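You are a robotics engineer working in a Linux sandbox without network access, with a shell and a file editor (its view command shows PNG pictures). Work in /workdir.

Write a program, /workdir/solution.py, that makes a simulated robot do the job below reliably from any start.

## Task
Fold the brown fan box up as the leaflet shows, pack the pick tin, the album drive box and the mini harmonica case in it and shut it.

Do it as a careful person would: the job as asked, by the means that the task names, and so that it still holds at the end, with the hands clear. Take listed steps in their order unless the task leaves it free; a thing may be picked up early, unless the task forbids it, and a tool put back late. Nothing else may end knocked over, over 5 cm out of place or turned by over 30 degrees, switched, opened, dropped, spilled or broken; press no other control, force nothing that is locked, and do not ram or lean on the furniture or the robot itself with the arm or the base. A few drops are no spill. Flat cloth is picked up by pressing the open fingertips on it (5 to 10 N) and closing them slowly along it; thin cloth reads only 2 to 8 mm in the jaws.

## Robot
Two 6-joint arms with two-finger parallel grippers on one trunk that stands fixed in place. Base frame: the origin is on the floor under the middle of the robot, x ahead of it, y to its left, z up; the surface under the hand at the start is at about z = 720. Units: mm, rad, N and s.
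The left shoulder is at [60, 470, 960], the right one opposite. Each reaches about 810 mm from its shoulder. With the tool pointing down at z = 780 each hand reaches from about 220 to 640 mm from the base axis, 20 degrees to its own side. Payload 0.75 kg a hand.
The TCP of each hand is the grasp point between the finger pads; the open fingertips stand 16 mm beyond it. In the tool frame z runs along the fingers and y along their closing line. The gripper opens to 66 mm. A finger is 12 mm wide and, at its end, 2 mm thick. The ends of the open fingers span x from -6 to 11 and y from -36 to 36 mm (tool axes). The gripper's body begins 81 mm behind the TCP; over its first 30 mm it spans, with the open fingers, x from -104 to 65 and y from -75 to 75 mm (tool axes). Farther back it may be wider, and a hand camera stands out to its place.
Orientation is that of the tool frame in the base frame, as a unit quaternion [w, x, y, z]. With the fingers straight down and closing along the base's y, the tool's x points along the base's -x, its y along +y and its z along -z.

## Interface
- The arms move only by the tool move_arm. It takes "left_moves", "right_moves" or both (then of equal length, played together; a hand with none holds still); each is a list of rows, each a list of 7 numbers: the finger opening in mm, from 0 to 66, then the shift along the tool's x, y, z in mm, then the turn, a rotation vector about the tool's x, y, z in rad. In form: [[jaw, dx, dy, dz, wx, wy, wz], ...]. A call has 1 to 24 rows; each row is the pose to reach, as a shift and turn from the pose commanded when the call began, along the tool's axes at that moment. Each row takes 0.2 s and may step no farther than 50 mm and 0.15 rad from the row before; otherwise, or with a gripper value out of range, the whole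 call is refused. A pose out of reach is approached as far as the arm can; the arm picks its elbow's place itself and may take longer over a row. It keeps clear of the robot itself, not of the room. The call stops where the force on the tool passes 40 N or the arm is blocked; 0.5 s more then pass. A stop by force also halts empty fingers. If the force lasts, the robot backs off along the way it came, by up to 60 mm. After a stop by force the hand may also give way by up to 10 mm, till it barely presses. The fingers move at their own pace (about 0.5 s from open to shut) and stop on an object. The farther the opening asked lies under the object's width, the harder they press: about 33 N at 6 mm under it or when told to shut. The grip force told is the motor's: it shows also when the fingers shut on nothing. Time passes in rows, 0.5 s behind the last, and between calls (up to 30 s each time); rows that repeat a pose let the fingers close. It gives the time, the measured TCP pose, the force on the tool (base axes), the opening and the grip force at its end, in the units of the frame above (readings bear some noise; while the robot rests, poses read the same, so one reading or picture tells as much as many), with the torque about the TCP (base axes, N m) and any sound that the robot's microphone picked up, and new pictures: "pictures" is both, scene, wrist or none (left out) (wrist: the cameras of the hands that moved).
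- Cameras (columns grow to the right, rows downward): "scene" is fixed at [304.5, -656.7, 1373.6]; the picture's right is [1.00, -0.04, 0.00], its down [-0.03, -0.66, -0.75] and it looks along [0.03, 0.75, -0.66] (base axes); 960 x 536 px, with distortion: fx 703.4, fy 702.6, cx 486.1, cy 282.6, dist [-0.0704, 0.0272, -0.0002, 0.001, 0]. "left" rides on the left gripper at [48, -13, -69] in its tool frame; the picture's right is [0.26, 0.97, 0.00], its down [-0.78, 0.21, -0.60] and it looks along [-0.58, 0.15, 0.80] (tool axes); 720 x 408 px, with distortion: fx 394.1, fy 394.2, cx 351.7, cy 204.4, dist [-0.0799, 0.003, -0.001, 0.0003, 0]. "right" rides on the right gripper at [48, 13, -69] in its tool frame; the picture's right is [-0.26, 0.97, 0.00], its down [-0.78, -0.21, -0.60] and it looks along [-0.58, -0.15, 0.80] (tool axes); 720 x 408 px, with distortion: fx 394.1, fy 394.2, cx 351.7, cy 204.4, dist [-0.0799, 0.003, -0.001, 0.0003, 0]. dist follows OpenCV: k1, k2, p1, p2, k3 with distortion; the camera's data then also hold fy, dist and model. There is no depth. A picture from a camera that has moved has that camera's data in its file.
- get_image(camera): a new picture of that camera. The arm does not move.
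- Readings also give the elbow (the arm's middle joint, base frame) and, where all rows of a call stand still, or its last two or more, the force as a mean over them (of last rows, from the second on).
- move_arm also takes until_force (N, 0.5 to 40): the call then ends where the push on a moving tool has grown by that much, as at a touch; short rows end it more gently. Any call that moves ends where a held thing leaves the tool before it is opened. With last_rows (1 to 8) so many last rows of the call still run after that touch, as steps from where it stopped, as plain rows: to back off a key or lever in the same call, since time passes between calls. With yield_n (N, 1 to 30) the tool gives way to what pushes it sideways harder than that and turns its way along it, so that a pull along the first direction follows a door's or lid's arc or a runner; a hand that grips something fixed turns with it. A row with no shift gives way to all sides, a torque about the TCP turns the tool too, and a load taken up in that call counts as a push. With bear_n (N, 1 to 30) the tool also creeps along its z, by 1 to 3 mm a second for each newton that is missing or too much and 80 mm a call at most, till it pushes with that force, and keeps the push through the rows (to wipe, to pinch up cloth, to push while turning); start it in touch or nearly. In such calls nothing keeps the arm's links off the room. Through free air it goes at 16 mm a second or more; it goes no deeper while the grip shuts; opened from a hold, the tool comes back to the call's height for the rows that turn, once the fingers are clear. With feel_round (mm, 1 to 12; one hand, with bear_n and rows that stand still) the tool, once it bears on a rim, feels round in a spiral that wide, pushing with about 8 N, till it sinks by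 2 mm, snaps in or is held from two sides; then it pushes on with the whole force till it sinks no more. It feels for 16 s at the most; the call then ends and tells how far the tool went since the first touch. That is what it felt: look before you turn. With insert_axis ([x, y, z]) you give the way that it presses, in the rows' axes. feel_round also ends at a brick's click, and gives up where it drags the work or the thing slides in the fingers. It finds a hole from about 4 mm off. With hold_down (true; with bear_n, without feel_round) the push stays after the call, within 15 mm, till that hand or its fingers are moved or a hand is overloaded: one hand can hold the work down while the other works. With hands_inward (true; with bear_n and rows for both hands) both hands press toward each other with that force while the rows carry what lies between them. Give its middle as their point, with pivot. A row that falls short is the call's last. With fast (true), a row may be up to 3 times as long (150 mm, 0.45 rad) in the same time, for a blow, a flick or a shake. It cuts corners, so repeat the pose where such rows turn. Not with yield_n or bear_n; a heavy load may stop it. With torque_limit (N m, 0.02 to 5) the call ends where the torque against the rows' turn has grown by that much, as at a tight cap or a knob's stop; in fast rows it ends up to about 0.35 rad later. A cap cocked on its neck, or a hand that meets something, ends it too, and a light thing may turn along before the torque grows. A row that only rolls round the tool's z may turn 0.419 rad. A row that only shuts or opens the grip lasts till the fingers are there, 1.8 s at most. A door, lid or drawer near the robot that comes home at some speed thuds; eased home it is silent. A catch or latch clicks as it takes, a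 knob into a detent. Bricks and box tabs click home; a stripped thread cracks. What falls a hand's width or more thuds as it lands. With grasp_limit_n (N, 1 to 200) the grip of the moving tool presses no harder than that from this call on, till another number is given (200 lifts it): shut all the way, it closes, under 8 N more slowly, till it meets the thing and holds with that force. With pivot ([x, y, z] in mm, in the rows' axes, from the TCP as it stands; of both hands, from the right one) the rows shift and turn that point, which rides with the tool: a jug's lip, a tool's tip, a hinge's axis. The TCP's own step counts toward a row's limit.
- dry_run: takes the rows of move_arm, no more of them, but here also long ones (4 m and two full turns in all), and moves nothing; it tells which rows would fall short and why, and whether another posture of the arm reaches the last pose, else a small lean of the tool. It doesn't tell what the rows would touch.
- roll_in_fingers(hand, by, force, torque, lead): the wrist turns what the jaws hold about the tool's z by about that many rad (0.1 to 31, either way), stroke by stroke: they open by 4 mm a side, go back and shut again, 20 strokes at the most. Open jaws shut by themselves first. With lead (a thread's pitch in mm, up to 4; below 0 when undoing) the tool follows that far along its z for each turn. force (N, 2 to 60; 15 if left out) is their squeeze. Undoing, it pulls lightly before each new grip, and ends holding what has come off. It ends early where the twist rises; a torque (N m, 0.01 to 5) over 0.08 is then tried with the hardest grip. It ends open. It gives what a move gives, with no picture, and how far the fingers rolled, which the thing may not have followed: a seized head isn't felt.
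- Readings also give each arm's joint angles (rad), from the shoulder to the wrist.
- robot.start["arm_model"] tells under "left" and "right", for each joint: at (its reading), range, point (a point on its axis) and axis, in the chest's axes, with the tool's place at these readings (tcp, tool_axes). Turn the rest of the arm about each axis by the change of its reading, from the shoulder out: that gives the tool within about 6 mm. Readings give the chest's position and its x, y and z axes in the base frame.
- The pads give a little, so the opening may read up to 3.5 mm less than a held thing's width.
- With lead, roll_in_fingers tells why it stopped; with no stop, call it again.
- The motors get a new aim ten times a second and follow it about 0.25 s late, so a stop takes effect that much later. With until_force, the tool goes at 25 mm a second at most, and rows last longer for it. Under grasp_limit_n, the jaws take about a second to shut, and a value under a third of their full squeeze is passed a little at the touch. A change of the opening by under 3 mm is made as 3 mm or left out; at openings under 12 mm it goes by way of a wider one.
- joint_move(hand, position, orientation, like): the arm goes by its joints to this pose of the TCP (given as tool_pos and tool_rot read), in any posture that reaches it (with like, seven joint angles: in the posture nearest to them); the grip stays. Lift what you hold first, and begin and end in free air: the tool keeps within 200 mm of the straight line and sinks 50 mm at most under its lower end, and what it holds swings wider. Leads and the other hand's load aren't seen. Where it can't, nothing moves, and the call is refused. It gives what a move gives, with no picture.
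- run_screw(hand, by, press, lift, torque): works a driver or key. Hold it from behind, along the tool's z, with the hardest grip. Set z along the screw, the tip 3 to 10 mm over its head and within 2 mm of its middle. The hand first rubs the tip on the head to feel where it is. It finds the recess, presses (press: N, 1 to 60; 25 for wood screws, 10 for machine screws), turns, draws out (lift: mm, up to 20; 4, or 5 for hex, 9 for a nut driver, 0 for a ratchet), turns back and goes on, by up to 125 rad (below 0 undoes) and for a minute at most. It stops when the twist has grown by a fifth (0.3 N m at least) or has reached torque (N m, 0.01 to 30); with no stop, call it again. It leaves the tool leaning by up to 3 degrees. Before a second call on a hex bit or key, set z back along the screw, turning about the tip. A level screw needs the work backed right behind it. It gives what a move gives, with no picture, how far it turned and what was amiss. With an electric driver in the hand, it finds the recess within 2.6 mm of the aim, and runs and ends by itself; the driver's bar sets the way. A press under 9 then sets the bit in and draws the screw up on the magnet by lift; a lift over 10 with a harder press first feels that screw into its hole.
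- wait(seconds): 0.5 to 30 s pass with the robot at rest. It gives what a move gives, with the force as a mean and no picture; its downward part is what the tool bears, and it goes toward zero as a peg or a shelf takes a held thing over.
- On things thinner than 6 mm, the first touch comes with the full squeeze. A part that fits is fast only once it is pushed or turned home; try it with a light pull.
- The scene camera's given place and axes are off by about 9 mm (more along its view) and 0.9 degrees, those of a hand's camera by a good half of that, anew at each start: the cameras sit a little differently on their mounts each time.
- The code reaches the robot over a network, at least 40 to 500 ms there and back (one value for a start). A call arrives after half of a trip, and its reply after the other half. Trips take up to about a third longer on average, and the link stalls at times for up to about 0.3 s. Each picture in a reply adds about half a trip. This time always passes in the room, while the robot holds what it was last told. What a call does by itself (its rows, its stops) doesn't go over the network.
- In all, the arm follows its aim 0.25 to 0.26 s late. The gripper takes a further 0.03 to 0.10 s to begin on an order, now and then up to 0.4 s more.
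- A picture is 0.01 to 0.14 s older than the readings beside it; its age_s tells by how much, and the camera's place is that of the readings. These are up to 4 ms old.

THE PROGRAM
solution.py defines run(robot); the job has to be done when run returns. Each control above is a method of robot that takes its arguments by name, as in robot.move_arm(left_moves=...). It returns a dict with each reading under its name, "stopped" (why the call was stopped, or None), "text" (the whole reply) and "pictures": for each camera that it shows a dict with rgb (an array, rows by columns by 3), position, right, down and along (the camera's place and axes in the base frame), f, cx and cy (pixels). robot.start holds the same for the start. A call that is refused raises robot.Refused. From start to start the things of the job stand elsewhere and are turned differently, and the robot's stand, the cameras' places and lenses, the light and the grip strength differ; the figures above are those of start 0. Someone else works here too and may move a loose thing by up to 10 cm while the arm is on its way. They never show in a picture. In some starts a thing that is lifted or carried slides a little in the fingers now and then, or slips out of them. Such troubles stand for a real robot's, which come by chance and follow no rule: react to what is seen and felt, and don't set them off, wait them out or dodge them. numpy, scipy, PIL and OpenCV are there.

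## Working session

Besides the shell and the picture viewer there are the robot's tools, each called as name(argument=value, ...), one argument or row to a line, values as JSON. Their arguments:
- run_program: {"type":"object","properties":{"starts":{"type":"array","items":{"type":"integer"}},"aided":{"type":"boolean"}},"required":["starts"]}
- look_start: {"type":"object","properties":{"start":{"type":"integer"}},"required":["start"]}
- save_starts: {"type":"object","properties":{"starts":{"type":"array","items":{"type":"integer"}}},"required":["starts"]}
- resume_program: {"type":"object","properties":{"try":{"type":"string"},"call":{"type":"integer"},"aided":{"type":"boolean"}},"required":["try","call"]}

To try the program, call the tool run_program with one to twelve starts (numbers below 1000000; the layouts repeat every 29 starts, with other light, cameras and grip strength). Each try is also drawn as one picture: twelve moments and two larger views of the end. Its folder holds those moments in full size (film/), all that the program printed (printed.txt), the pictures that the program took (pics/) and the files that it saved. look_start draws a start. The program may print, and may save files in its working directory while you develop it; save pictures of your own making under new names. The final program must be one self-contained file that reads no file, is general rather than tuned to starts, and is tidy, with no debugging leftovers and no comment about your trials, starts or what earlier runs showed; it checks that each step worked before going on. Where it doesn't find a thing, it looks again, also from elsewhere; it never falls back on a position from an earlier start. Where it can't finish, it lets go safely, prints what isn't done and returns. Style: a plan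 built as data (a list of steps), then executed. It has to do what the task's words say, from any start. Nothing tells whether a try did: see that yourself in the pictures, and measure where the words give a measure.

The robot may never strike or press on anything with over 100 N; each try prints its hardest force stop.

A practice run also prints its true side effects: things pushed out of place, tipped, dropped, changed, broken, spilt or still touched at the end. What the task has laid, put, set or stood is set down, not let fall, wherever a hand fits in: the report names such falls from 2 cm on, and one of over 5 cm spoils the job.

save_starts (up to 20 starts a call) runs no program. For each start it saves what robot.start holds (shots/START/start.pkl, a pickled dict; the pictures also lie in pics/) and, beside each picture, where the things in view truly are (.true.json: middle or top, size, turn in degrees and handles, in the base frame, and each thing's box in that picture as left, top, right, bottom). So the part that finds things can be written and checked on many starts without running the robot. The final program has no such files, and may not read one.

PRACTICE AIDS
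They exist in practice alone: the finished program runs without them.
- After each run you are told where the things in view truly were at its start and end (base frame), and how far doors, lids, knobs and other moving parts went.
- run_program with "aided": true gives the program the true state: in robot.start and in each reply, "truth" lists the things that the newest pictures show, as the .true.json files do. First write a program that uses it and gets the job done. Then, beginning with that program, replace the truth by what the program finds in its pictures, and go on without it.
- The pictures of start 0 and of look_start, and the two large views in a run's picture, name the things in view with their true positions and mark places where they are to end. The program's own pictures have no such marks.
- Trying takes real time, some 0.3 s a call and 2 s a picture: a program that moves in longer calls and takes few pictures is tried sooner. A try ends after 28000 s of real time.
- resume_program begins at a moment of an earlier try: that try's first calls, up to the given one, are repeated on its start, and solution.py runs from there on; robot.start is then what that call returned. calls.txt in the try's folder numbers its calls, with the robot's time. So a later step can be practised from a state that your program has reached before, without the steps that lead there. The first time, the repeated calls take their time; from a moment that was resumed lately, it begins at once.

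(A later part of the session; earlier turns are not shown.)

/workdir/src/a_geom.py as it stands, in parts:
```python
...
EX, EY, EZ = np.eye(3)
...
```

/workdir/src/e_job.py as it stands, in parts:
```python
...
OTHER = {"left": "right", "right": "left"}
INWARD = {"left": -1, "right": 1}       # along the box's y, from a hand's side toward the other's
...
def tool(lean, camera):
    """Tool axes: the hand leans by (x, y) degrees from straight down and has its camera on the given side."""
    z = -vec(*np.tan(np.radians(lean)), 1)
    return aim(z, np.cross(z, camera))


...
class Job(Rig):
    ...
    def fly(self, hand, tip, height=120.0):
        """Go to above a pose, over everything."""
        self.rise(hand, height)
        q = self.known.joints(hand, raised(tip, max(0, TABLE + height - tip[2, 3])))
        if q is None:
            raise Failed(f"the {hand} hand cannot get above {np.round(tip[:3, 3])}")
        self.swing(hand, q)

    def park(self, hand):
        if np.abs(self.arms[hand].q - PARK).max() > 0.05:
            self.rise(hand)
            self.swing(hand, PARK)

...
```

```bash
cd /workdir; cat src/c_vis.py src/d_move.py
```

```text
# ------------------------------------------------------------------ vision

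MOUNT = {"left": pose(turn([-0.5431, -0.4181, 1.2643]), [48.3, -12.9, -69.2]),
         "right": pose(turn([-0.4483, -0.5825, 1.7589]), [48.3, 12.9, -69.2])}


class Picture:
    """A picture with its lens, and the joint readings that go with it."""

    def __init__(self, reply, camera):
        data = reply["pictures"][camera]
        self.camera, self.rgb = camera, np.asarray(data["rgb"])
        self.focal = vec(data["f"], data.get("fy", data["f"]))
        self.centre = vec(data["cx"], data["cy"])
        self.dist = np.asarray(data.get("dist", np.zeros(5)), float)
        u, _, v = np.linalg.svd(np.c_[data["right"], data["down"], data["along"]])
        self.stated = pose(u @ v, data["position"])
        self.q = read_joints(reply, camera) if camera in HANDS else None
        self.width = reply[camera + "_width"] if camera in HANDS else None
        self.smooth = cv2.GaussianBlur(self.rgb.astype(np.float32), (0, 0), 0.7)

    def project(self, points):
        """Pixels of points in the camera's frame; those far outside the view land outside the picture."""
        z = np.maximum(points[..., 2], 1e-3)
        x, y = np.clip(points[..., 0] / z, -1.5, 1.5), np.clip(points[..., 1] / z, -1.0, 1.0)
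        k1, k2, p1, p2, k3 = self.dist
        r = x * x + y * y
        return np.stack([x * k + 2 * p1 * x * y + p2 * (r + 2 * x * x),
                         y * k + p1 * (r + 2 * y * y) + 2 * p2 * x * y], -1) * self.focal + self.centre

    def sample(self, uv, image=None):
        uv = uv.astype(np.float32)
        return cv2.remap(self.smooth if image is None else image, uv[..., 0], uv[..., 1], cv2.INTER_LINEAR,
                         borderMode=cv2.BORDER_CONSTANT, borderValue=(np.nan,) * 4)

    def normals(self, points, along, outward):
        """Pixels of edge points and the edges' outward normals there; all given in the camera's frame."""
        uv = self.project(points)
        t = self.project(points + along * 0.5) - uv
        n = np.c_[t[:, 1], -t[:, 0]] / (np.linalg.norm(t, axis=1)[:, None] + 1e-9)
        return uv, n * np.sign(((self.project(points + outward * 0.5) - uv) * n).sum(1))[:, None]

    def find_edges(self, uv, n, span, score):
        """The best edge within span pixels along each normal. score rates the colour profiles:
        it is given a function that tells the colours so many pixels outside the candidate."""
        margin = 18
        s = np.arange(-2 * span - margin, 2 * span + margin + 1) * 0.5
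        profile = self.sample(uv[:, None] + n[:, None] * s[None, :, None])
        index = np.arange(margin, len(s) - margin)
        strength, valid = score(lambda px: profile[:, index + int(2 * px)])
        strength = np.nan_to_num(strength)
        rating = np.where(valid, strength, 0) * (1 - 0.3 * (s[index] / span) ** 2)
        best, rows = rating.argmax(1), np.arange(len(uv))
        found = (rating[rows, best] > 10) & (best > 0) & (best < len(index) - 1)
        best = np.clip(best, 1, len(index) - 2)
        a, b, c = (strength[rows, best + k] for k in (-1, 0, 1))
        fine = np.clip(0.5 * (a - c) / np.minimum(a - 2 * b + c, -1e-6), -1, 1)
        return found, uv + n * (s[index][best] + 0.5 * fine)[:, None]


def redness(rgb):
    return np.log((rgb[..., 0] + 4) / (rgb[..., 1] + 4))


def is_card(rgb):
    yellowness = np.log((rgb[..., 1] + 4) / (rgb[..., 2] + 4))
    return (redness(rgb) > 0.1) & (rgb[..., 0] > 55) & (yellowness < 0.62) & (yellowness > 0.1)


def is_table(rgb):
    return (redness(rgb) < -0.08) & (rgb[..., 1] > 36) & (rgb[..., 1] > rgb[..., 2] * 0.95)


def card_to_table(at):
    outside = np.any([is_table(at(px)) for px in (2, 4, 6, 8.5)], 0)
    return at(-1)[..., 0] - at(1)[..., 0], is_card(at(-2.5)) & outside


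def finger_to_card(at):
    return at(1)[..., 0] - at(-1)[..., 0], is_card(at(3)) & (at(-3)[..., 0] < 0.55 * at(3)[..., 0])


def robust_fit(residuals, x, information, centre, scale, steps=3):
    """Gauss-Newton steps on Cauchy-weighted residuals with a Gaussian prior. Gives x and its information."""
    delta = 1e-3 / np.sqrt(np.diag(information))
    r = residuals(x)
    J = np.array([(residuals(x + d * e) - r) / d for d, e in zip(delta, np.eye(len(x)))]).T
    start, base = x, r
    for _ in range(steps * 3):
        r = base + J @ (x - start)
        w = 0.25 / (scale ** 2 + r ** 2)
        total = information + (J.T * w) @ J
        x = x - np.linalg.solve(total, J.T @ (w * r) + information @ (x - centre))
    return x, total


def finger_outline(width):
    """Points on the fingers' outlines near their tips, with the edges' directions and outward sides."""
    points, along, outward = [], [], []
    for s in (-1, 1):
        near, far = vec(10.5, s * width / 2, 16), vec(0.7, s * width / 2, 16)
        edges = [(far, near - far, EZ, np.linspace(0.15, 0.85, 12)),
                 (far, vec(-0.18, 0, -1), -EX, np.linspace(2, 26, 12)),
                 (near + (0, s * 1.45, 0), vec(0.23, s * 0.29, -1), vec(1, s, 0), np.linspace(3, 22, 10))]
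        for origin, direction, side, steps in edges:
            points += [origin + direction * u for u in steps]
            along += [unit(direction)] * len(steps)
            outward += [side] * len(steps)
    return np.array(points), np.array(along), np.array(outward)


def fit_fingers(pictures):
    """The pose of a hand's camera in the frame of its fingertips, from pictures of the fingers over card."""
    hand = pictures[0].camera
    x, information = np.zeros(6), np.diag(1 / vec(0.012, 0.012, 0.012, 5, 5, 5) ** 2)

    def to_camera(x):
        return inverse(MOUNT[hand] @ nudge(x))

    for span in (70, 50, 30, 16, 8, 4, 3):
        T, seen = to_camera(x), []
        for picture in pictures:
            points, along, outward = finger_outline(picture.width)
            uv, n = picture.normals(apply(T, points), along @ T[:3, :3].T, outward @ T[:3, :3].T)
            found, edge = picture.find_edges(uv, n, span, finger_to_card)
            seen.append((points[found], edge[found], n[found]))
        points, edge, n = (np.concatenate(part) for part in zip(*seen))
        if len(points) < 40:
            return None

        def residuals(x):
            return ((pictures[0].project(apply(to_camera(x), points)) - edge) * n).sum(1)

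        x, _ = robust_fit(residuals, x, information, 0, span / 5)
    if np.median(np.abs(residuals(x))) > 1.2:
        return None
    return pose(p=-TIP) @ MOUNT[hand] @ nudge(x)


class Estimate:
    """What is known of the box's place, the arms' joint offsets and the cameras' mounts, with its spread."""
    BOX, SCENE = slice(0, 3), slice(3, 9)
    ARM = {"left": slice(9, 27), "right": slice(27, 45)}
    ARM_SPREAD = [0.02, 0.025, 0.025, 0.05, 0.04, 0.04] + [0.004] * 3 + [2.5] * 3 + [0.02] * 3 + [5] * 3

    def __init__(self):
        self.x = np.zeros(45)
        self.spread = np.diag(np.r_[12, 12, 0.03, [0.012] * 3, [7] * 3, self.ARM_SPREAD * 2] ** 2)
        self.camera_at_tip = {hand: pose(p=-TIP) @ MOUNT[hand] for hand in HANDS}

    def box(self, x=None):
        x = self.x if x is None else x
        return pose(rot_z(x[2]), [x[0], x[1], TABLE])

    def loosen_box(self, shift, degrees):
        self.spread[self.BOX, self.BOX] += np.diag(vec(shift, shift, np.radians(degrees)) ** 2)

    def arm_terms(self, hand, x=None):
        a = (self.x if x is None else x)[self.ARM[hand]]
        middle = vec(380, 0, TABLE)
        return a[:6], pose(p=middle) @ nudge(a[6:12]) @ pose(p=-middle), MOUNT[hand] @ nudge(a[12:])

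    def hand_camera(self, hand, q, x=None):
        offsets, base, mount = self.arm_terms(hand, x)
        return base @ chain(hand, q + offsets)[0] @ mount

    def camera(self, picture, x=None):
        if picture.camera in HANDS:
            return self.hand_camera(picture.camera, picture.q, x)
        return picture.stated @ nudge((self.x if x is None else x)[self.SCENE])

    def tip(self, hand, q):
        return self.hand_camera(hand, q) @ inverse(self.camera_at_tip[hand])

    def joints(self, hand, tip, reach=REACH):
        offsets, base, mount = self.arm_terms(hand)
        q = joints_for(hand, inverse(base) @ tip @ self.camera_at_tip[hand] @ inverse(mount), reach)
        return None if q is None or np.any(np.abs(q - offsets)[3:] > 3.02) else q - offsets

    def see_flat(self, picture, spans=(40, 30, 20, 12, 8, 5, 3), keep=True):
        """Take in a picture of the flat blank. Gives the number of edge points that fit."""
        points = EDGE_POINT[EDGE_CUT] + EZ * CARD
        outward = EDGE_NORMAL[EDGE_CUT]
        along = np.cross(outward, EZ)
        wobble = vec(0.006, 0.006, 0.004, 0.8, 0.8, 0.8) * (1 if picture.camera in HANDS else 0.1)
        centre = np.r_[self.x, np.zeros(6)]
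        information = np.diag(np.r_[np.zeros(45), 1 / wobble ** 2])
        information[:45, :45] = np.linalg.inv(self.spread)

        def to_camera(x):
            return inverse(self.camera(picture, x) @ nudge(x[45:])) @ self.box(x)

        x = centre
        for span in spans:
            T = to_camera(x)
            uv, n = picture.normals(apply(T, points), along @ T[:3, :3].T, outward @ T[:3, :3].T)
            found, edge = picture.find_edges(uv, n, span, card_to_table)
            if found.sum() < 15:
                return 0

            def residuals(x):
                return ((picture.project(apply(to_camera(x), points[found])) - edge[found]) * n[found]).sum(1)

            x, total = robust_fit(residuals, x, information, centre, span / 5)
        self.last = (x[45:], found.sum(), np.median(np.abs(residuals(x))), (x - centre) @ information @ (x - centre), to_camera(x))
        if keep:
            self.x, self.spread = x[:45], np.linalg.inv(total)[:45, :45]
        return int((np.abs(residuals(x)) < 1.5).sum())


# ------------------------------------------------------------------ motion

STIFFNESS = vec(43, 265, 227, 78, 37, 10.4) * 1000      # N mm per rad
FRICTION = vec(0.002, 0.015, 0.007, 0.002, 0.002, 0.002)  # rad by which a moving joint trails


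def sag(q):
    """How far gravity pulls each joint off its command."""
    upper, fore = np.sin(q[1] + 0.196), np.sin(q[1] + q[2])
    return vec(0, 0.015 * upper + 0.0105 * fore, 0.0088 * fore, 0, 0, 0)


def quaternion(R):
    x, y, z, w = Rotation.from_matrix(R).as_quat()
    return [float(w), float(x), float(y), float(z)]


class Way:
    """A waypoint: the fingertips' pose, the opening, the force that they are to exert, the least force
    with which they are to press on the table besides, and mm per row on the way."""

    def __init__(self, tip, jaw=None, push=(0, 0, 0), pace=25.0, press=0.0):
        self.tip, self.jaw, self.push, self.pace = tip, jaw, np.r_[push, press].astype(float), pace


class Arm:
    """One arm's commanded state."""

    def __init__(self, name, reply):
        self.name, self.jaw = name, 66.0
        self.restart(reply)

    def restart(self, reply):
        """The robot now aims at the pose that it reads."""
        self.q = self.loaded = read_joints(reply, self.name)
        self.command = chain(self.name, self.q)[0]
        self.push = np.zeros(4)
        self.drag = np.zeros(6)
        self.trim = np.zeros(6)

    def command_for(self, q, push):
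        """The TCP command that brings the soft joints to q while they exert push."""
        T, axes, points = chain(self.name, q)
        loaded = q + np.cross(axes, apply(T, TIP) - points) @ (push[:3] - EZ * push[3]) / STIFFNESS
        self.drag = np.clip(self.drag + (loaded - self.loaded) / 0.003, -1, 1)
        if push[3] > 0.5:
            self.drag[1:3] = 1, 0
        self.q, self.loaded, self.push = q, loaded, push
        self.q_command = loaded - sag(q) + FRICTION * self.drag + self.trim
        return chain(self.name, self.q_command)[0]


class Rig:
    """The robot, moved in true coordinates."""

    def __init__(self, robot):
        self.robot, self.reply = robot, robot.start
        self.known = Estimate()
        self.arms = {hand: Arm(hand, robot.start) for hand in HANDS}

    def tip(self, hand):
        """Where the fingertips are."""
        return self.known.tip(hand, read_joints(self.reply, hand))

    def goal(self, hand):
        """Where the fingertips were told to be."""
        return self.known.tip(hand, self.arms[hand].q)

    def swing(self, hand, q):
        """Go by the joints, through free air."""
        arm = self.arms[hand]
        arm.trim = np.zeros(6)
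        arm.command = arm.command_for(q, np.zeros(4))
        self.reply = self.robot.joint_move(
            hand=hand, position=arm.command[:3, 3].tolist(), orientation=quaternion(arm.command[:3, :3]),
            like=np.insert(q, 2, 0).tolist())

    def steps(self, hand, ways):
        """Rows (joints, opening, push) along straight lines through the waypoints."""
        arm = self.arms[hand]
        at, q, jaw, push, rows = self.goal(hand), arm.q, arm.jaw, arm.push, []
        for way in ways:
            angle = np.linalg.norm(turn_of(at[:3, :3].T @ way.tip[:3, :3]))
            length = np.linalg.norm(way.tip[:3, 3] - at[:3, 3])
            count = int(max(length / way.pace, angle / min(0.13, way.pace * 0.015), 0.5) + 0.999)
            end_jaw = jaw if way.jaw is None else way.jaw
            for u in np.arange(1, count + 1) / count:
                q = self.known.joints(hand, between(at, way.tip, u))
                if q is None:
                    raise Failed(f"the {hand} hand cannot reach {np.round(way.tip[:3, 3])}")
                rows.append((q, jaw + (end_jaw - jaw) * u, push + (way.push - push) * u))
            at, jaw, push = way.tip, end_jaw, way.push
        return rows

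    def play(self, rows, pictures="none", **options):
        """Play rows (joints, opening, push) of one hand or both."""
        count = max(len(r) for r in rows.values())
        commands = {hand: [] for hand in rows}
        for i in range(count):
            fresh = {}
            for hand, mine in rows.items():
                q, jaw, push = mine[min(i, len(mine) - 1)]
                before = commands[hand][-1][0] if commands[hand] else self.arms[hand].command
                fresh[hand] = before, self.arms[hand].command_for(q, push), jaw
            parts = int(max(max(np.linalg.norm((b - a)[:3, 3]) / 48, np.linalg.norm(turn_of(a[:3, :3].T @ b[:3, :3])) / 0.145)
                            for a, b, _ in fresh.values())) + 1
            for hand, (a, b, jaw) in fresh.items():
                commands[hand] += [(between(a, b, (k + 1) / parts), jaw) for k in range(parts)]
        count = max(len(c) for c in commands.values())
        for first in range(0, count, 24):
            moves = {}
            for hand, mine in commands.items():
                arm, back = self.arms[hand], inverse(self.arms[hand].command)
                part = mine[first:first + 24]
                moves[hand + "_moves"] = [[float(jaw), *(back @ T)[:3, 3].tolist(), *turn_of((back @ T)[:3, :3]).tolist()]
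                                          for T, jaw in part]
                arm.command, arm.jaw = part[-1]
            self.reply = self.robot.move_arm(pictures=pictures if first + 24 >= count else "none", **moves, **options)
            if self.reply["stopped"]:
                for arm in self.arms.values():
                    arm.restart(self.reply)
                raise Failed(f"the arm was stopped: {self.reply['stopped']}")

    def move(self, pictures="none", **ways):
        self.play({hand: self.steps(hand, mine) for hand, mine in ways.items()}, pictures)
```

```bash
cd /workdir; cat src/e_job.py dev/dbg.py dev/mk.py dev/f3.py
```

```text
# --------------------------------------------------------------- the steps

PARK = vec(0.2, -0.3, 1.9, 0, 1.4, 0.2)
OTHER = {"left": "right", "right": "left"}
INWARD = {"left": -1, "right": 1}       # along the box's y, from a hand's side toward the other's
HOLD = 14.0
BLANK_MIDDLE = vec(0, 56, 0)


def tool(lean, camera):
    """Tool axes: the hand leans by (x, y) degrees from straight down and has its camera on the given side."""
    z = -vec(*np.tan(np.radians(lean)), 1)
    return aim(z, np.cross(z, camera))


def raised(T, height):
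    return pose(p=EZ * height) @ T


def wrapped(angle):
    return (angle + np.pi) % (2 * np.pi) - np.pi


def yaw_of(T):
    return np.arctan2(T[1, 0], T[0, 0])


class Job(Rig):
    def __init__(self, robot):
        super().__init__(robot)
        self.held = {}

    def way(self, point, axes, jaw=0, push=(0, 0, 0), pace=25.0, press=0.0):
        """A waypoint given in the box frame."""
        B = self.known.box()
        return Way(B @ pose(axes, point), jaw, B[:3, :3] @ np.asarray(push, float), pace, press)

    def local(self, hand):
        """Where the fingertips are in the box frame."""
        return (inverse(self.known.box()) @ self.tip(hand))[:3, 3]

    def rise(self, hand, height=120.0):
        at = self.goal(hand)
        self.held.pop(hand, None)
        if at[2, 3] < TABLE + height - 5:
            self.move(**{hand: [Way(at), Way(raised(at, TABLE + height - at[2, 3]))]})

    def fly(self, hand, tip, height=120.0):
        """Go to above a pose, over everything."""
        self.rise(hand, height)
        q = self.known.joints(hand, raised(tip, max(0, TABLE + height - tip[2, 3])))
        if q is None:
            raise Failed(f"the {hand} hand cannot get above {np.round(tip[:3, 3])}")
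        self.swing(hand, q)

    def park(self, hand):
        if np.abs(self.arms[hand].q - PARK).max() > 0.05:
            self.rise(hand)
            self.swing(hand, PARK)

    def hold(self, hand, x, y, lean=30):
        """Hold the card down at a spot with the shut fingers, the hand leaning to its own side."""
        R = tool((0, -INWARD[hand] * lean), EY * INWARD[hand])
        self.fly(hand, self.way((x, y, 0), R).tip)
        self.move(**{hand: [self.way((x, y, 14), R)] + [self.way((x, y, 4), R, pace=4, press=HOLD * u)
                                                       for u in (0, 0.6, 1)]})
        self.held[hand] = self.goal(hand)

    def work(self, hand, ways, pictures="none"):
        """Move a hand while the other, if it holds the card, takes up part of its push."""
        rows = {hand: self.steps(hand, ways)}
        holder = OTHER[hand]
        if holder in self.held:
            rows[holder] = [(self.arms[holder].q, 0, vec(*(-0.6 * push[:2]), 0, HOLD)) for _, _, push in rows[hand]]
        self.play(rows, pictures)

    def shove(self, shift, hand="left"):
        """Slide the card under the shut fingers."""
        B = self.known.box()
        R = tool(unit(shoulder(hand)[:2] - B[:2, 3]) * 20, -EX)
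        first = pose(R, B[:3, 3] + EZ * 3.5)
        last, pull = pose(p=(*shift, 0)) @ first, unit((*shift, 0)) * 4
        self.park(OTHER[hand])
        self.fly(hand, first, 80)
        self.move(**{hand: [Way(raised(first, 10), 0), Way(first, 0, pace=5), Way(first, 0, press=6),
                            Way(first, 0, pull, press=6), Way(last, 0, pull, 10, press=6), Way(last, 0, press=6),
                            Way(last, 0), Way(raised(last, 80), 0)]})
        self.known.x[:2] += shift

    def lift_edge(self, hand, hinge, out, width, axes, upto):
        """Turn a flat panel up by pressing the shut fingers against its edge. Gives the waypoints' maker."""
        def at(angle, radius, push=0.0, down=0.0, pace=5.0):
            spoke, ahead = out * cosd(angle) + EZ * sind(angle), EZ * cosd(angle) - out * sind(angle)
            lever = ahead * min(1, angle / 10) * 2.5 if push else 0
            return self.way(hinge + spoke * radius + out * 1.6 + EZ * 1.5 * cosd(angle), axes, 0,
                            -spoke * push + lever, pace, down)

        beside = hinge + out * (width + 5.5)
        self.fly(hand, self.way(beside, axes).tip)
        self.work(hand, [self.way(beside + EZ * 8, axes), at(0, width + 4, pace=3), at(0, width + 4, down=3)]
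                  + [at(0, width, 8 * u, 3) for u in (0.3, 0.6, 1, 1)] + [at(0, width, 8, 1)]
                  + [at(angle, width, 8) for angle in (2.5, 5, 8, 12, 16, 20, 25, 30)])
        self.work(hand, [at(angle, width, 8) for angle in range(36, 61, 6)])
        self.work(hand, [at(60 + 30 * u, width * (1 - 0.22 * u), 8 * (1 - u)) for u in (0.2, 0.4, 0.6, 0.8, 1)])
        self.work(hand, [at(angle, width * 0.78 + 3, pace=8) for angle in np.arange(upto, 92, -8)[::-1]])
        self.work(hand, [at(angle, width * 0.78 + 3 + (upto - angle) * 0.2, pace=12) for angle in np.arange(upto - 20, 60, -20)])
        self.rise(hand)

    def raise_side(self, s, hand="left"):
        e = -INWARD[hand]
        self.lift_edge(hand, vec(86.5 * s, 22 * e, 0), EX * s, 48, tool((-14 * s, 24 * e), -EY * e), 150)

    def turn_ear(self, end, s):
        """Sweep an ear round with one finger, then pinch it flat against its wall."""
        hand = "left" if end == "back" else "right"
        e = -INWARD[hand]
        R = tool((0, 22 * e), -EY * e)

        def at(inner, outer, y, z, pace=10):
            return self.way(((inner + outer) / 2 * s, y * e, z), R, outer - inner, pace=pace)

        ways = [at(116, 116, 98, 70, 25), at(116, 116, 98, 24), at(96, 96, 98, 24)]
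        for angle in range(20, 121, 20):
            inner = 98 - 42 * sind(angle)
            ways.append(at(inner, max(inner, min(inner + 66, 90 + angle * 0.4, 116)), 66 + 36 * cosd(angle), 24 + 10 * sind(angle)))
        self.fly(hand, ways[0].tip)
        self.work(hand, ways)
        self.work(hand, [at(62, 112, 30, 28), at(74, 98, 28, 24), at(85, 85, 28, 22), at(85, 85, 28, 22)])
        self.work(hand, [at(66, 106, 28, 24), at(60, 112, 32, 70)])
        self.rise(hand)


import pickle,base64,zlib,traceback
np.set_printoptions(precision=1,suppress=True,linewidth=200)
NAMES={'right side':'side+','left side':'side-','front wall':'front','wall top':'top','inner wall':'inner','back wall':'back','lid':'lid','lid flap':'flap','right lid wing':'wing+','left lid wing':'wing-','right front ear':'front ear+','left front ear':'front ear-','right back ear':'back ear+','left back ear':'back ear-'}
SHORT={n:n.replace('front ear','fe').replace('back ear','be').replace('side','s').replace('wing','w') for n in NAMES.values()}
def truth(r):
    T={}
    for x in r.get('truth') or []: T.setdefault(x['name'].replace('brown fan box ',''),x)
    return T
def angles(r): return {NAMES[k]:v['now'] for k,v in truth(r).items() if k in NAMES}
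def true_box(r):
    T=truth(r); a=[];b=[]
    for k,p,key in (('brown fan box',(0,0),'centre'),('right side',(86.5,0),'pivot'),('left side',(-86.5,0),'pivot'),('front wall',(0,-69),'pivot'),('back wall',(0,69),'pivot')):
        if k in T: a.append(p); b.append(T[k][key][:2])
    if len(a)<2: return None
    a=np.array(a)@[1,1j]; b=np.array(b)@[1,1j]; w=np.sum((b-b.mean())*np.conj(a-a.mean())); w/=abs(w); c=b.mean()-w*a.mean()
    return pose(rot_z(np.angle(w)),[c.real,c.imag,TABLE])
class Tap:
    """Counts calls, prints what truly happened, keeps a log."""
    def __init__(s,robot,n=0): s.r=robot; s.start=robot.start; s.Refused=robot.Refused; s.n=n; s.job=None; s.log=[]; s.seen={}; s.quiet=False
    def __getattr__(s,name):
        def f(**k):
            r=getattr(s.r,name)(**k)
            if name=='dry_run': return r
            s.n+=1; g=s.job; hs=[h for h in HANDS if h+'_moves' in k or k.get('hand')==h]
            s.log.append(dict(n=s.n,name=name,hs=hs,r={a:b for a,b in r.items() if a!='pictures'},arms={h:dict(a.__dict__) for h,a in g.arms.items()},known=(g.known.x.copy(),g.known.camera_at_tip)))
            an=angles(r); ch=' '.join(f'{SHORT[n]}={v:.0f}' for n,v in an.items() if abs(v-s.seen.get(n,0))>1.2); s.seen.update({n:v for n,v in an.items() if abs(v-s.seen.get(n,0))>1.2})
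            B=inverse(g.known.box()); out=''
            for h in hs:
                if h in getattr(g,'held',{}) and len(hs)>1: continue
                a=B@g.known.tip(h,read_joints(r,h)); b=B@g.goal(h); out+=f" {h[0]} {a[:3,3].round().astype(int)} e{(a-b)[:3,3].round().astype(int)} F{np.round(B[:3,:3]@r[h+'_ft_force']).astype(int)} w{r[h+'_width']:.0f}"
            TB=true_box(r); d=''
            if TB is not None:
                D=B@s.G@TB; t=truth(r).get('brown fan box',{}).get('tilt',0)
                if np.abs(D[:2,3]).max()>1.5 or abs(yaw_of(D))>0.015 or t: d=f' box{D[:2,3].round().astype(int)} {np.degrees(yaw_of(D)):.0f}'+(f' tilt {t}' if t else '')
            extra=[l for l in r.get('text','').split('\n') if any(w in l for w in('sound','hear','click','short','clear of','thud'))]
            if (name=='move_arm' and (ch or d or not s.quiet)) or ch or extra or r.get('stopped'): print(f'{s.n}{out} | {ch}{d}',*extra,r.get('stopped') or '')
            return r
        return f
def dev(robot,plan,cls=None):
    """plan: list of (name, function(job))."""
    st=pickle.loads(zlib.decompress(base64.b64decode(STATE)))
    tap=Tap(robot,st.get('n',0)); g=(cls or Job)(tap); tap.job=g; first=0
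    if 'cal' in st:
        g.known.x,g.known.spread,g.known.camera_at_tip=st['cal']; tap.G=g.known.box()@inverse(true_box(robot.start))
    elif 'known' in st:
        g.known.__dict__.update(st['known']); g.__dict__.update(st['job']); tap.G=st['G']; tap.seen=st['seen']
        for h in HANDS: g.arms[h].__dict__.update(st['arms'][h])
        first=[p[0] for p in plan].index(st['step'])
    else: tap.G=np.eye(4)
    states={}
    def snap(name): states[name]=pickle.dumps(dict(n=tap.n,step=name,known=g.known.__dict__,arms={h:a.__dict__ for h,a in g.arms.items()},G=tap.G,seen=tap.seen,job={k:v for k,v in g.__dict__.items() if k not in('robot','reply','known','arms')}))
    try:
        for name,f in plan[first:]:
            snap(name); print('==',name,'@',tap.n); f(g)
        snap('end'); print('== end @',tap.n)
    except Exception: print(traceback.format_exc()[-700:])
    print({SHORT[n]:round(v) for n,v in tap.seen.items()})
    pickle.dump(states,open('states.pkl','wb')); pickle.dump(tap.log,open('log.pkl','wb'))
def cheat(g,picture=False):
    if picture or true_box(g.reply) is None: g.reply=g.robot.get_image(camera='scene')
    B=g.robot.G@true_box(g.reply); g.known.x[:3]=B[0,3],B[1,3],yaw_of(B)
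    if picture: print('   box',B[:2,3],round(np.degrees(yaw_of(B)),1))
#!/usr/bin/env python3
# mk.py experiment.py [calNN.pkl | RUN step [as_step]]
import sys,glob,pickle,zlib,base64,py_compile
a=sys.argv[1:]; st={}
if len(a)==2: st={'cal':pickle.load(open('/workdir/dev/'+a[1],'rb'))}
elif len(a)>2:
    d=glob.glob(f'/workdir/runs/{a[1]}*')[0]; st=pickle.loads(pickle.load(open(d+'/states.pkl','rb'))[a[2]])
    if len(a)>3: st['step']=a[3]
    print('resume',d.split('/')[-1],'call',st['n'])
s=''.join(open(f).read() for f in sorted(glob.glob('/workdir/src/[a-y]_*.py')))+open('/workdir/dev/dbg.py').read()
s+="STATE='%s'\n"%base64.b64encode(zlib.compress(pickle.dumps(st))).decode()+open('/workdir/dev/'+a[0]).read()
open('/workdir/solution.py','w').write(s); py_compile.compile('/workdir/solution.py',doraise=True)
def place(g,x,y):
    g.shove(vec(x,y)-g.known.box()[:2,3]); cheat(g,1)
def run(robot):
    dev(robot,[('look',lambda g:cheat(g,1)),
      ('place',lambda g:place(g,392,35)),
      ('hold',lambda g:g.hold('right',0,-35)),
      ('s+',lambda g:(cheat(g),g.raise_side(1))),
      ('s-',lambda g:(cheat(g),g.raise_side(-1))),
      ('be-',lambda g:(cheat(g),g.turn_ear('back',-1))),
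      ('be+',lambda g:(cheat(g),g.turn_ear('back',1),cheat(g,1))),
    ])
```

```bash
cd /workdir; python3 - <<'E'
import re
s=open('src/e_job.py').read()
s=s.replace('''        R = tool((0, -INWARD[hand] * lean), EY * INWARD[hand])
        self.fly(''','''        R = tool((0, -INWARD[hand] * lean), EY * INWARD[hand])
        self.park(OTHER[hand])
        self.fly(''')
open('src/e_job.py','w').write(s)
E
python3 dev/mk.py f3.py 015 hold
```

```text
resume 015_start17 call 5
```

View /workdir/start0/pics/000_scene.png

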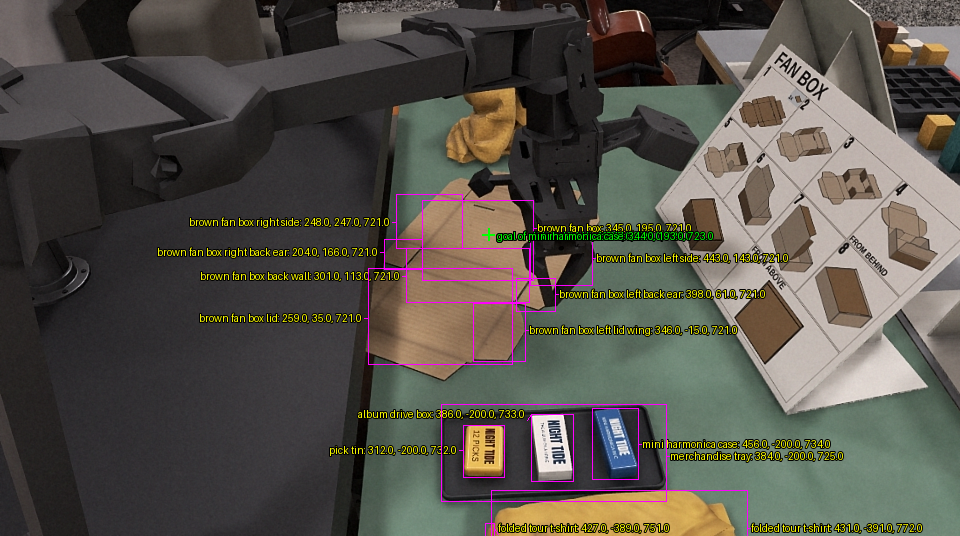

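resume_program(
  try="015_start17",
  call=5,
  aided=true,
)

```text
start 17: the program ran to its end; ended at 74 s after 29 calls; force stops 0; side effects: fan box is still touched; picture: runs/016_start17/film.png
truly, at the start (base frame, mm): brown fan box middle [441.0, 89.0, 722.0], turned 8.0 degrees; pick tin middle [438.0, -224.0, 732.0], turned 85.0 degrees; brown fan box inside top [441.0, 90.0, 723.0], turned 8.0 degrees; album drive box middle [364.0, -223.0, 733.0], turned 89.0 degrees; mini harmonica case middle [294.0, -222.0, 734.0], turned 94.0 degrees; folded tour t-shirt middle [431.0, -441.0, 772.0], turned -90.0 degrees; folded tour t-shirt middle [427.0, -439.0, 751.0], turned -89.0 degrees; merchandise tray middle [366.0, -223.0, 725.0], turned 89.0 degrees; folded tour t-shirt middle [427.0, -445.0, 730.0], turned -91.0 degrees; brown fan box left side middle [332.0, 72.0, 722.0], turned to 0.0 degrees (shut 90.0, open 0.0); brown fan box left front ear middle [346.0, -21.0, 722.0], turned to -0.0 degrees (shut 90.0, open 0.0); brown fan box left back ear middle [318.0, 164.0, 721.0], turned to 0.0 degrees (shut 90.0, open 0.0); brown fan box front wall middle [455.0, -4.0, 722.0], turned to -0.0 degrees (shut 90.0, open 0.0); brown fan box wall top middle [459.0, -31.0, 722.0], turned to -0.0 degrees (shut 90.0, open 0.0); brown fan box inner wall middle [463.0, -57.0, 722.0], turned to 0.0 degrees (shut 90.0, open 0.0); brown fan box back wall middle [428.0, 181.0, 722.0], turned to 0.2 degrees (shut 90.0, open 0.0)
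truly, at the end (base frame, mm): brown fan box middle [394.0, 40.0, 721.0], turned 5.0 degrees; pick tin middle [438.0, -224.0, 732.0], turned 85.0 degrees; brown fan box inside top [394.0, 41.0, 723.0], turned 5.0 degrees; album drive box middle [364.0, -223.0, 733.0], turned 89.0 degrees; mini harmonica case middle [294.0, -222.0, 734.0], turned 94.0 degrees; brown fan box front wall middle [403.0, -53.0, 722.0], turned to 0.1 degrees (shut 90.0, open 0.0); brown fan box wall top middle [405.0, -80.0, 722.0], turned to 0.0 degrees (shut 90.0, open 0.0); brown fan box inner wall middle [408.0, -107.0, 722.0], turned to 0.0 degrees (shut 90.0, open 0.0); brown fan box left side middle [284.0, 30.0, 722.0], turned to 0.0 degrees (shut 90.0, open 0.0); brown fan box left front ear middle [293.0, -65.0, 722.0], turned to 0.2 degrees (shut 90.0, open 0.0); brown fan box right side middle [505.0, 50.0, 723.0], turned to 2.8 degrees (shut 90.0, open 0.0); brown fan box right front ear middle [513.0, -45.0, 723.0], turned to 0.1 degrees (shut 90.0, open 0.0); brown fan box back wall middle [386.0, 133.0, 721.0], turned to 0.0 degrees (shut 90.0, open 0.0); brown fan box right back ear middle [496.0, 142.0, 723.0], turned to 0.3 degrees (shut 90.0, open 0.0); brown fan box left back ear middle [276.0, 122.0, 722.0], turned to 0.4 degrees (shut 90.0, open 0.0); brown fan box right lid wing middle [477.0, 232.0, 722.0], turned to 0.1 degrees (shut 90.0, open 0.0)
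truly, parts that move: brown fan box left side turns from 90 (shut) to 0 (open) degrees: 0 at the start, 0 to 0.3 on the way, 0 at the end; brown fan box left front ear turns from 90 (shut) to 0 (open) degrees: -0 at the start, -0 to 0.2 on the way, 0.2 at the end; brown fan box left back ear turns from 90 (shut) to 0 (open) degrees: 0 at the start, 0 to 0.4 on the way, 0.4 at the end; brown fan box front wall turns from 90 (shut) to 0 (open) degrees: -0 at the start, -0 to 0.2 on the way, 0.1 at the end; brown fan box wall top turns from 90 (shut) to 0 (open) degrees: -0 at the start, -0 to -0 on the way, 0 at the end; brown fan box inner wall turns from 90 (shut) to 0 (open) degrees: 0 at the start, 0 to 0 on the way, 0 at the end; brown fan box back wall turns from 90 (shut) to 0 (open) degrees: 0.2 at the start, 0 to 0.2 on the way, 0 at the end; brown fan box right side turns from 90 (shut) to 0 (open) degrees: 0 at the start, 0 to 2.8 on the way, 2.8 at the end
== hold @ 5
6 l [ -4  -1 118] e[ 0  1 -2] F[ 0  0 -4] w0 |  
9 r [ -2 -34   4] e[-2  1  0] F[-1 -1 17] w0 |  
== s+ @ 9
11 l [77 -7 12] e[-53 -29 -14] F[ 7 -8 -6] w0 | s+=3 box[0 1] 1 
12 l [70  8 23] e[-42 -14 -19] F[ 7 -9 -4] w0 |  box[0 1] 1 
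13 l [89 22 39] e[1 0 2] F[ 8 -7 -5] w0 |  box[0 1] 1 
14 l [54 22 19] e[1 0 0] F[ 2 -3  2] w0 |  box[0 1] 1 
15 l [107  23  53] e[ 0  1 -1] F[-7  6  2] w0 |  box[0 1] 1 
16 l [106  23 116] e[-1  1 -4] F[ 0  1 -6] w0 |  box[0 1] 1 
== s- @ 16
18 l [-82  34  26] e[47 12  1] F[-1  2 -5] w0 |  box[-2 -3] -2 
19 l [-78  34  38] e[34 12 -4] F[-1  1 -5] w0 |  box[-2 -3] -2 
20 l [-89  23  36] e[-1  1 -1] F[-4  6  3] w0 |  box[-2 -2] -2 
21 l [-54  22  18] e[-1  0 -1] F[-5  5  3] w0 |  box[-2 -2] -2 
22 l [-109   21   54] e[-2 -1  1] F[ 5 -7 -5] w0 |  box[-2 -2] -2 
23 l [-109   22  122] e[-2  0  2] F[-1  1 -4] w0 |  box[-2 -2] -2 
== be- @ 23
25 l [-91  49  31] e[-2  1 -1] F[-3  6  2] w56 |  
26 l [-87  29  20] e[-2  1 -2] F[-3  5  3] w0 |  
27 l [-86  32  71] e[0 0 1] F[ 3 -6 -5] w53 |  
28 l [-87  33 122] e[-1  1  2] F[ 0  0 -5] w53 |  
== be+ @ 28
30 l [89 49 32] e[ 0  1 -1] F[-8  6  3] w56 |  
31 l [85 27 22] e[ 0 -1  0] F[ 2 -1  2] w0 |  
32 l [87 33 71] e[1 1 1] F[ 8 -8 -4] w53 |  
33 l [ 87  32 121] e[1 0 1] F[ 1  0 -3] w53 |  
   box [395.1  36.6] 4.8
== end @ 34
{'s+': 3}
```

```bash
cd /workdir; cat dev/f1.py dev/f2.py dev/e9.py; ls runs; cat runs/014*/printed.txt | head -60; cat runs/013*/printed.txt | head -80
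```

```text
def probe(g):
    for h,y in (('left',50),('right',0)):
        for name,R in (('cam-y lean0',tool((0,0),-EY)),('cam-y 14,24',tool((14,24*-INWARD[h]),EY*INWARD[h])),('cam-x',tool((0,0),-EX)),('cam+x',tool((0,0),EX))):
            q=g.known.joints(h,pose(R,[360,y,800]))
            if q is None: print(h,name,'none'); continue
            g.swing(h,q); arm=g.arms[h]; back=inverse(arm.command); rows=[]
            for x,z in [(360,760),(360,730)]+[(x,722) for x in range(330,180,-10)]:
                q=g.known.joints(h,pose(R,[x,y,z])); T=back@chain(h,q)[0]; rows.append([66.]+T[:3,3].tolist()+turn_of(T[:3,:3]).tolist())
            print(h,name,g.robot.dry_run(**{h+'_moves':rows})['text'][:330].replace('\n',' '))
        g.park(h)
def run(robot):
    dev(robot,[('look',lambda g:cheat(g,1)),('probe',probe),
      ('centre',lambda g:(g.shove((335,-35),yaw_of(g.known.box())),cheat(g,1))),
      ('turn',lambda g:(g.shove((335,-35),np.radians(-80)),cheat(g,1))),
      ('turn2',lambda g:(g.shove((335,-35),0),cheat(g,1))),
      ('place',lambda g:(g.shove((390,6),0),cheat(g,1))),
      ('place2',lambda g:(g.shove((390,6),0),cheat(g,1))),
    ])
def trial(g,spot,ydir,jaw,f,strokes,ff=0.3,pace=8):
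    h='left'; B=g.known.box(); T=B@pose(aim(-EZ,ydir),vec(*spot,CARD))
    q=g.known.joints(h,raised(T,60))
    if q is None or abs(q[5])>1.57: T=T@pose(rot_z(np.pi))
    g.robot.quiet=True
    g.fly(h,T,60); g.move(left=[Way(raised(T,10),jaw),Way(T,jaw,pace=5),Way(T,jaw,-EZ*f)])
    rad=unit((T[:3,3]-shoulder(h))*(1,1,0)); tan=np.cross(EZ,rad); out=[]
    for dr,dt,deg in strokes:
        B0=true_box(g.reply); t0=g.tip(h); d=rad*dr+tan*dt
        T=pose(p=d)@about(T[:3,3],EZ,deg)@T; push=(unit(d)*ff-EZ)*f
        so=sys.stdout; sys.stdout=open('/dev/null','w')
        g.move(left=[Way(g.goal(h),jaw,push),Way(T,jaw,push,pace)]); sys.stdout=so
        B1=true_box(g.reply); t1=g.tip(h); moved=apply(B1@inverse(B0),t0[:3,3])-t0[:3,3]; fm=(t1-t0)[:3,3]
        out.append(f"[cmd {dr},{dt},{deg} tip {fm@rad:.0f},{fm@tan:.0f},{np.degrees(wrapped(yaw_of(t1)-yaw_of(t0))):.0f} card {moved@rad:.0f},{moved@tan:.0f},{np.degrees(wrapped(yaw_of(B1)-yaw_of(B0))):.0f} Fz {g.reply['left_ft_force'][2]:.0f} z {t1[2,3]-720:.1f}]")
    g.move(left=[Way(T,jaw),Way(raised(T,60),jaw)]); cheat(g)
    print(spot,f,*out,sep='\n   ')
import sys
def run(robot):
    dev(robot,[('look',lambda g:(g.park('right'),cheat(g,1))),
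      ('a',lambda g:trial(g,(0,0),EX,66,12,[(-40,0,0),(-30,0,0),(0,-30,0),(0,30,0),(30,0,-10),(-30,0,-10)])),
      ('b',lambda g:trial(g,(0,93),EX,66,12,[(-30,0,-10),(30,0,-10),(0,30,10),(0,-30,10)])),
      ('c',lambda g:trial(g,(-110,0),EY,66,12,[(-30,0,15),(30,0,15),(0,30,-15),(0,-30,-15)])),
      ('d',lambda g:trial(g,(-111,-92),vec(-.5,1,0),50,8,[(0,0,15),(-20,0,-15),(20,0,-15),(0,0,15)])),
    ])
def run(robot):
    g=Rig(robot); loadcal(g,CAL); B=g.known.box()
    def P(p,R,off=(0,0,0)): return B@pose(R,vec(*p)-R@vec(*off))
    def brief(h,tag):
        a=inverse(B)@g.tip(h); b=inverse(B)@g.goal(h); print(tag,'err',(a-b)[:3,3],angles(g.reply,0.5),boxpose(g.reply)[:2],B[:2,3],'F',g.reply['left_ft_force'],g.reply['right_ft_force'])
    h='left'
    def box():
        c,y,_=boxpose(g.reply); return pose(rot_z(np.radians(y)),[c[0],c[1],TABLE])
    up=lambda T,z: pose(p=EZ*z)@T
    def turning(p,f,deg,rho,amp):
        T=box()@pose(aim(-EZ,EX),vec(*p,CARD))
        if abs(g.known.joints(h,T,620)[5])>1.6: T=T@pose(rot_z(np.pi))
        g.move(**{h:[Way(up(T,50),66),Way(up(T,8),66),Way(T,66,pace=4),Way(T,66,(0,0,-f))]}); y0=boxpose(g.reply)
        rad=unit((T[:3,3]-shoulder(h))*(1,1,0)); n=max(1,int(round(np.radians(abs(deg))*rho/(4*amp))))
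        ways=[Way(pose(p=rad*amp*[0,1,0,-1][k%4])@about(T[:3,3],EZ,deg*k/(4*n))@T,66,(0,0,-f),pace=amp+.1) for k in range(1,4*n+1)]
        g.move(**{h:ways}); T=ways[-1].tip
        g.move(**{h:[Way(T,66),Way(up(T,50),66)]}); print('turn',p,f,deg,'rho',4*n*amp/np.radians(abs(deg)),amp,y0,boxpose(g.reply))
    RL=aim([0.3,0.8,-1],[-1,0,0]); H=P((0,-20,4),RL); N=-16*EZ
    g.swing('left',g.known.joints('left',P((0,-20,120),RL)))
    g.move(left=[Way(P((0,-20,12),RL),0),Way(H,0,pace=4),Way(H,0,(0,0,-10)),Way(H,0,N*1.1),Way(H,0,N)])
    X=B[:3,0]; Y=0; first=True
    for name,lean,slant,jaw,narrow in [('open',8,0,66,0),('open',8,15,66,0),('open',4,30,66,0),
                                  ('closed',0,0,0,0),('closed',-14,0,0,0),('closed',-14,25,0,0),('narrow',0,0,0,1),('narrow',-10,25,0,1)]:
        R=turn(EY*np.radians(lean))@turn(-EX*np.radians(slant))@aim(-EZ,[0,-1,0] if narrow else [-1,0,0])
        if jaw: C=np.array([[x,y,0] for x in(-5,5) for y in(-33,-34.6)])
        else: C=np.array([[x,y,0] for x in(-5,5) for y in(-1.6,1.6)])
        W=C@R.T; low=W[:,2].min(); lead=W[W[:,2]<low+2.2,0].min()
        def Q(x,z): return B@pose(R,vec(x-lead,Y,z-low))
        if first: g.swing('right',g.known.joints('right',Q(150,120))); first=False
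        for f in (8,):
            g.move(pictures='wrist',right=[Way(Q(143,35),jaw)])
            g.known.loosen_box(2,0.4); n=g.known.see_flat(Picture(g.reply,'right'),spans=(20,12,8,5,3)); B=g.known.box()
            g.move(right=[Way(Q(138,6),jaw,pace=10),Way(Q(138,0),jaw,pace=3),Way(Q(138,0),jaw,(0,0,-4))]); brief('right',f'{name} lean {lean} slant {slant} f {f} n {n}\n   down')
            g.move(right=[Way(Q(134.5,0),jaw,-X*f*u+(0,0,-4),pace=3) for u in(.3,.6,1,1)],left=[Way(H,0,X*f*u*.6+N) for u in(0,.3,.6,1,1)]); brief('right','   pushed')
            g.move(right=[Way(Q(134.5,0),jaw,-X*f+(0,0,-2))]+[Way(Q(86.5+np.sqrt(48**2-z*z),z),jaw,-X*f,pace=3) for z in (2,4,6,9,12,15,18)])
            brief('right','   lifted')
            g.move(right=[Way(Q(133,18),jaw),Way(Q(148,25),jaw)],left=[Way(H,0,N)])
        if angles(g.reply,.5).get('side+',0)>=1:
            RC=aim([-0.2,0,-1],[-1,0,0])
            g.move(right=[Way(P((148,Y,30),RC),0),Way(P((125,Y,25),RC),0),Way(P((125,Y,2),RC),0,(0,0,-8),pace=6),Way(P((125,Y,30),RC),0)]); brief('right','   flattened')
    g.move(right=[Way(pose(p=EZ*60)@g.goal('right'))]); g.swing('right',PARK)
    g.move(left=[Way(H,0),Way(P((0,-20,60),RL),66)])
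    T=box()@pose(aim(-EZ,EX),vec(0,-50,CARD))
    g.move(left=[Way(pose(p=EZ*50)@T,66),Way(T,66,pace=8),Way(T,66,(0,0,-6)),Way(pose(p=(-70,70,0))@T,66,(0,0,-6),pace=10),Way(pose(p=(-70,70,0))@T,66),Way(pose(p=(-70,70,50))@T,66)])
    turning((0,0),6,-30,200,12); turning((0,0),6,30,100,12); turning((0,93),6,-30,100,12); turning((0,93),6,30,50,7)
003_start4
004_start4
005_start12
005_start17
006_start12
007_start12
008_start12
009_start12
010_start12
011_start12
012_start12
013_start12
014_start12
015_start17
016_start17
== look @ 0
   box [422.3  25.6] -158.8
== a @ 2
11 l [ 22 -65  64] e[0 1 1] F[-2  4 -4] w66 |  box[  2 -71] -2 
(0, 0)
   12
   [cmd -40,0,0 tip -45,-0,-1 card -43,-1,1 Fz 7 z 1.5]
   [cmd -30,0,0 tip -31,-1,-0 card -29,-1,1 Fz 6 z 1.7]
   [cmd 0,-30,0 tip 4,-45,-0 card 1,-8,1 Fz 6 z 2.2]
   [cmd 0,30,0 tip 2,59,2 card 1,37,-1 Fz 2 z 1.6]
   [cmd 30,0,-10 tip 33,-8,-8 card 31,-1,-3 Fz 14 z 0.9]
   [cmd -30,0,-10 tip -37,-2,-12 card -31,-6,-0 Fz 6 z 1.8]
== b @ 11
ast):
  File "solution.py", line 744, in dev
    snap(name); print('==',name,'@',tap.n); f(g)
                                            ~^^^
  File "solution.py", line 774, in <lambda>
    ('b',lambda g:trial(g,(0,93),EX,66,12,[(-30,0,-10),(30,0,-10),(0,30,10),(0,-30,10)])),
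                  ~~~~~^^^^^^^^^^^^^^^^^^^^^^^^^^^^^^^^^^^^^^^^^^^^^^^^^^^^^^^^^^^^^^^^^
  File "solution.py", line 759, in trial
    g.fly(h,T,60); g.move(left=[Way(raised(T,10),jaw),Way(T,jaw,pace=5),Way(T,jaw,-EZ*f)])
    ~~~~~^^^^^^^^
  File "solution.py", line 603, in fly
    raise Failed(f"the {hand} hand cannot get above {np.round(tip[:3, 3])}")
<run_path>.Failed: the left hand cannot get above [426.   4. 722.]

{}
== look @ 0
   box [422.3  25.6] -158.8
== probe @ 1
left cam-y lean0 left hand would fall short: row 11, 12, 13, 14, 15, 16, 17 (row 11: the arm would meet the robot's body; short by 7.0 mm and 0.0 rad; no clear posture reaches the last pose from here)
left cam-y 14,24 left hand would fall short: row 13, 14, 15, 16, 17 (row 13: the arm would meet the robot's body; short by 4.0 mm and 0.0 rad; no clear posture reaches the last pose from here)
left cam-x left hand would fall short: row 13, 14, 15, 16, 17 (row 13: the arm would meet the robot's body; short by 9.0 mm and 0.0 rad; no clear posture reaches the last pose from here; it does with the tool turned by [-0.035, 0.524, -0.017] rad about the base axes)
left cam+x left hand would fall short: row 9, 10, 11, 12, 13, 14, 15, 16, 17 (row 9: the arm would meet the robot's body; short by 11.0 mm and 0.0 rad; no clear posture reaches the last pose from here; it does with the tool turned by [-0.035, 0.524, 0.017] rad about the base axes)
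6 l [ 48 -45 120] e[-1  0  0] F[ 0  1 -4] w66 |  
right cam-y lean0 right hand would fall short: row 12, 13, 14, 15, 16, 17 (row 12: the arm would meet the robot's body; short by 10.0 mm and 0.0 rad; no clear posture reaches the last pose from here)
right cam-y 14,24 right hand would fall short: row 13, 14, 15, 16, 17 (row 13: the arm would meet the robot's body; short by 4.0 mm and 0.0 rad; no clear posture reaches the last pose from here)
right cam-x right hand would fall short: row 13, 14, 15, 16, 17 (row 13: the arm would meet the robot's body; short by 8.0 mm and 0.0 rad; no clear posture reaches the last pose from here; it does with the tool turned by [0.017, 0.524, 0.0] rad about the base axes)
right cam+x right hand would fall short: row 8, 9, 10, 11, 12, 13, 14, 15, 16, 17 (row 8: the arm would meet the robot's body; short by 4.0 mm and 0.0 rad; no clear posture reaches the last pose from here; it does with the tool turned by [0.017, 0.524, 0.0] rad about the base axes)
12 r [ 67   1 118] e[ 0  0 -2] F[-1  0 -5] w66 |  
== centre @ 13
15 r [103  62  81] e[ 0  0 -1] F[ 0  0 -5] w66 |  box[ 61 -21] -5 
   box [357.4  23.4] -163.9
== turn @ 16
18 r [ 1 53  4] e[  0  -1 -78] F[ 2  1 -4] w66 |  box[-25 -16] 5 
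19 r [ 1 54 81] e[ 0  0 -1] F[ 1  0 -4] w66 |  box[-25 -16] 5 
   box [377.2  45.6] -159.2
== turn2 @ 20
22 r [19 44  3] e[-36  19 -79] F[-13  -8   2] w66 |  box[-26 -26] 7 
23 r [53 27 81] e[-2  1 -1] F[-3 -1 -5] w66 |  box[-14 -54] 6 
   box [371.6 100.8] -152.8
== place @ 24
Traceback (most recent call last):
  File "solution.py", line 744, in dev
    snap(name); print('==',name,'@',tap.n); f(g)
                                            ~^^^
  File "solution.py", line 769, in <lambda>
    ('place',lambda g:(g.shove((390,6),0),cheat(g,1))),
                       ~~~~~~~^^^^^^^^^^^
  File "solution.py", line 643, in shove
    self.fly(hand, first, 80)
    ~~~~~~~~^^^^^^^^^^^^^^^^^
  File "solution.py", line 603, in fly
    raise Failed(f"the {hand} hand cannot get above {np.round(tip[:3, 3])}")
<run_path>.Failed: the right hand cannot get above [414.  18. 722.]

{}
```

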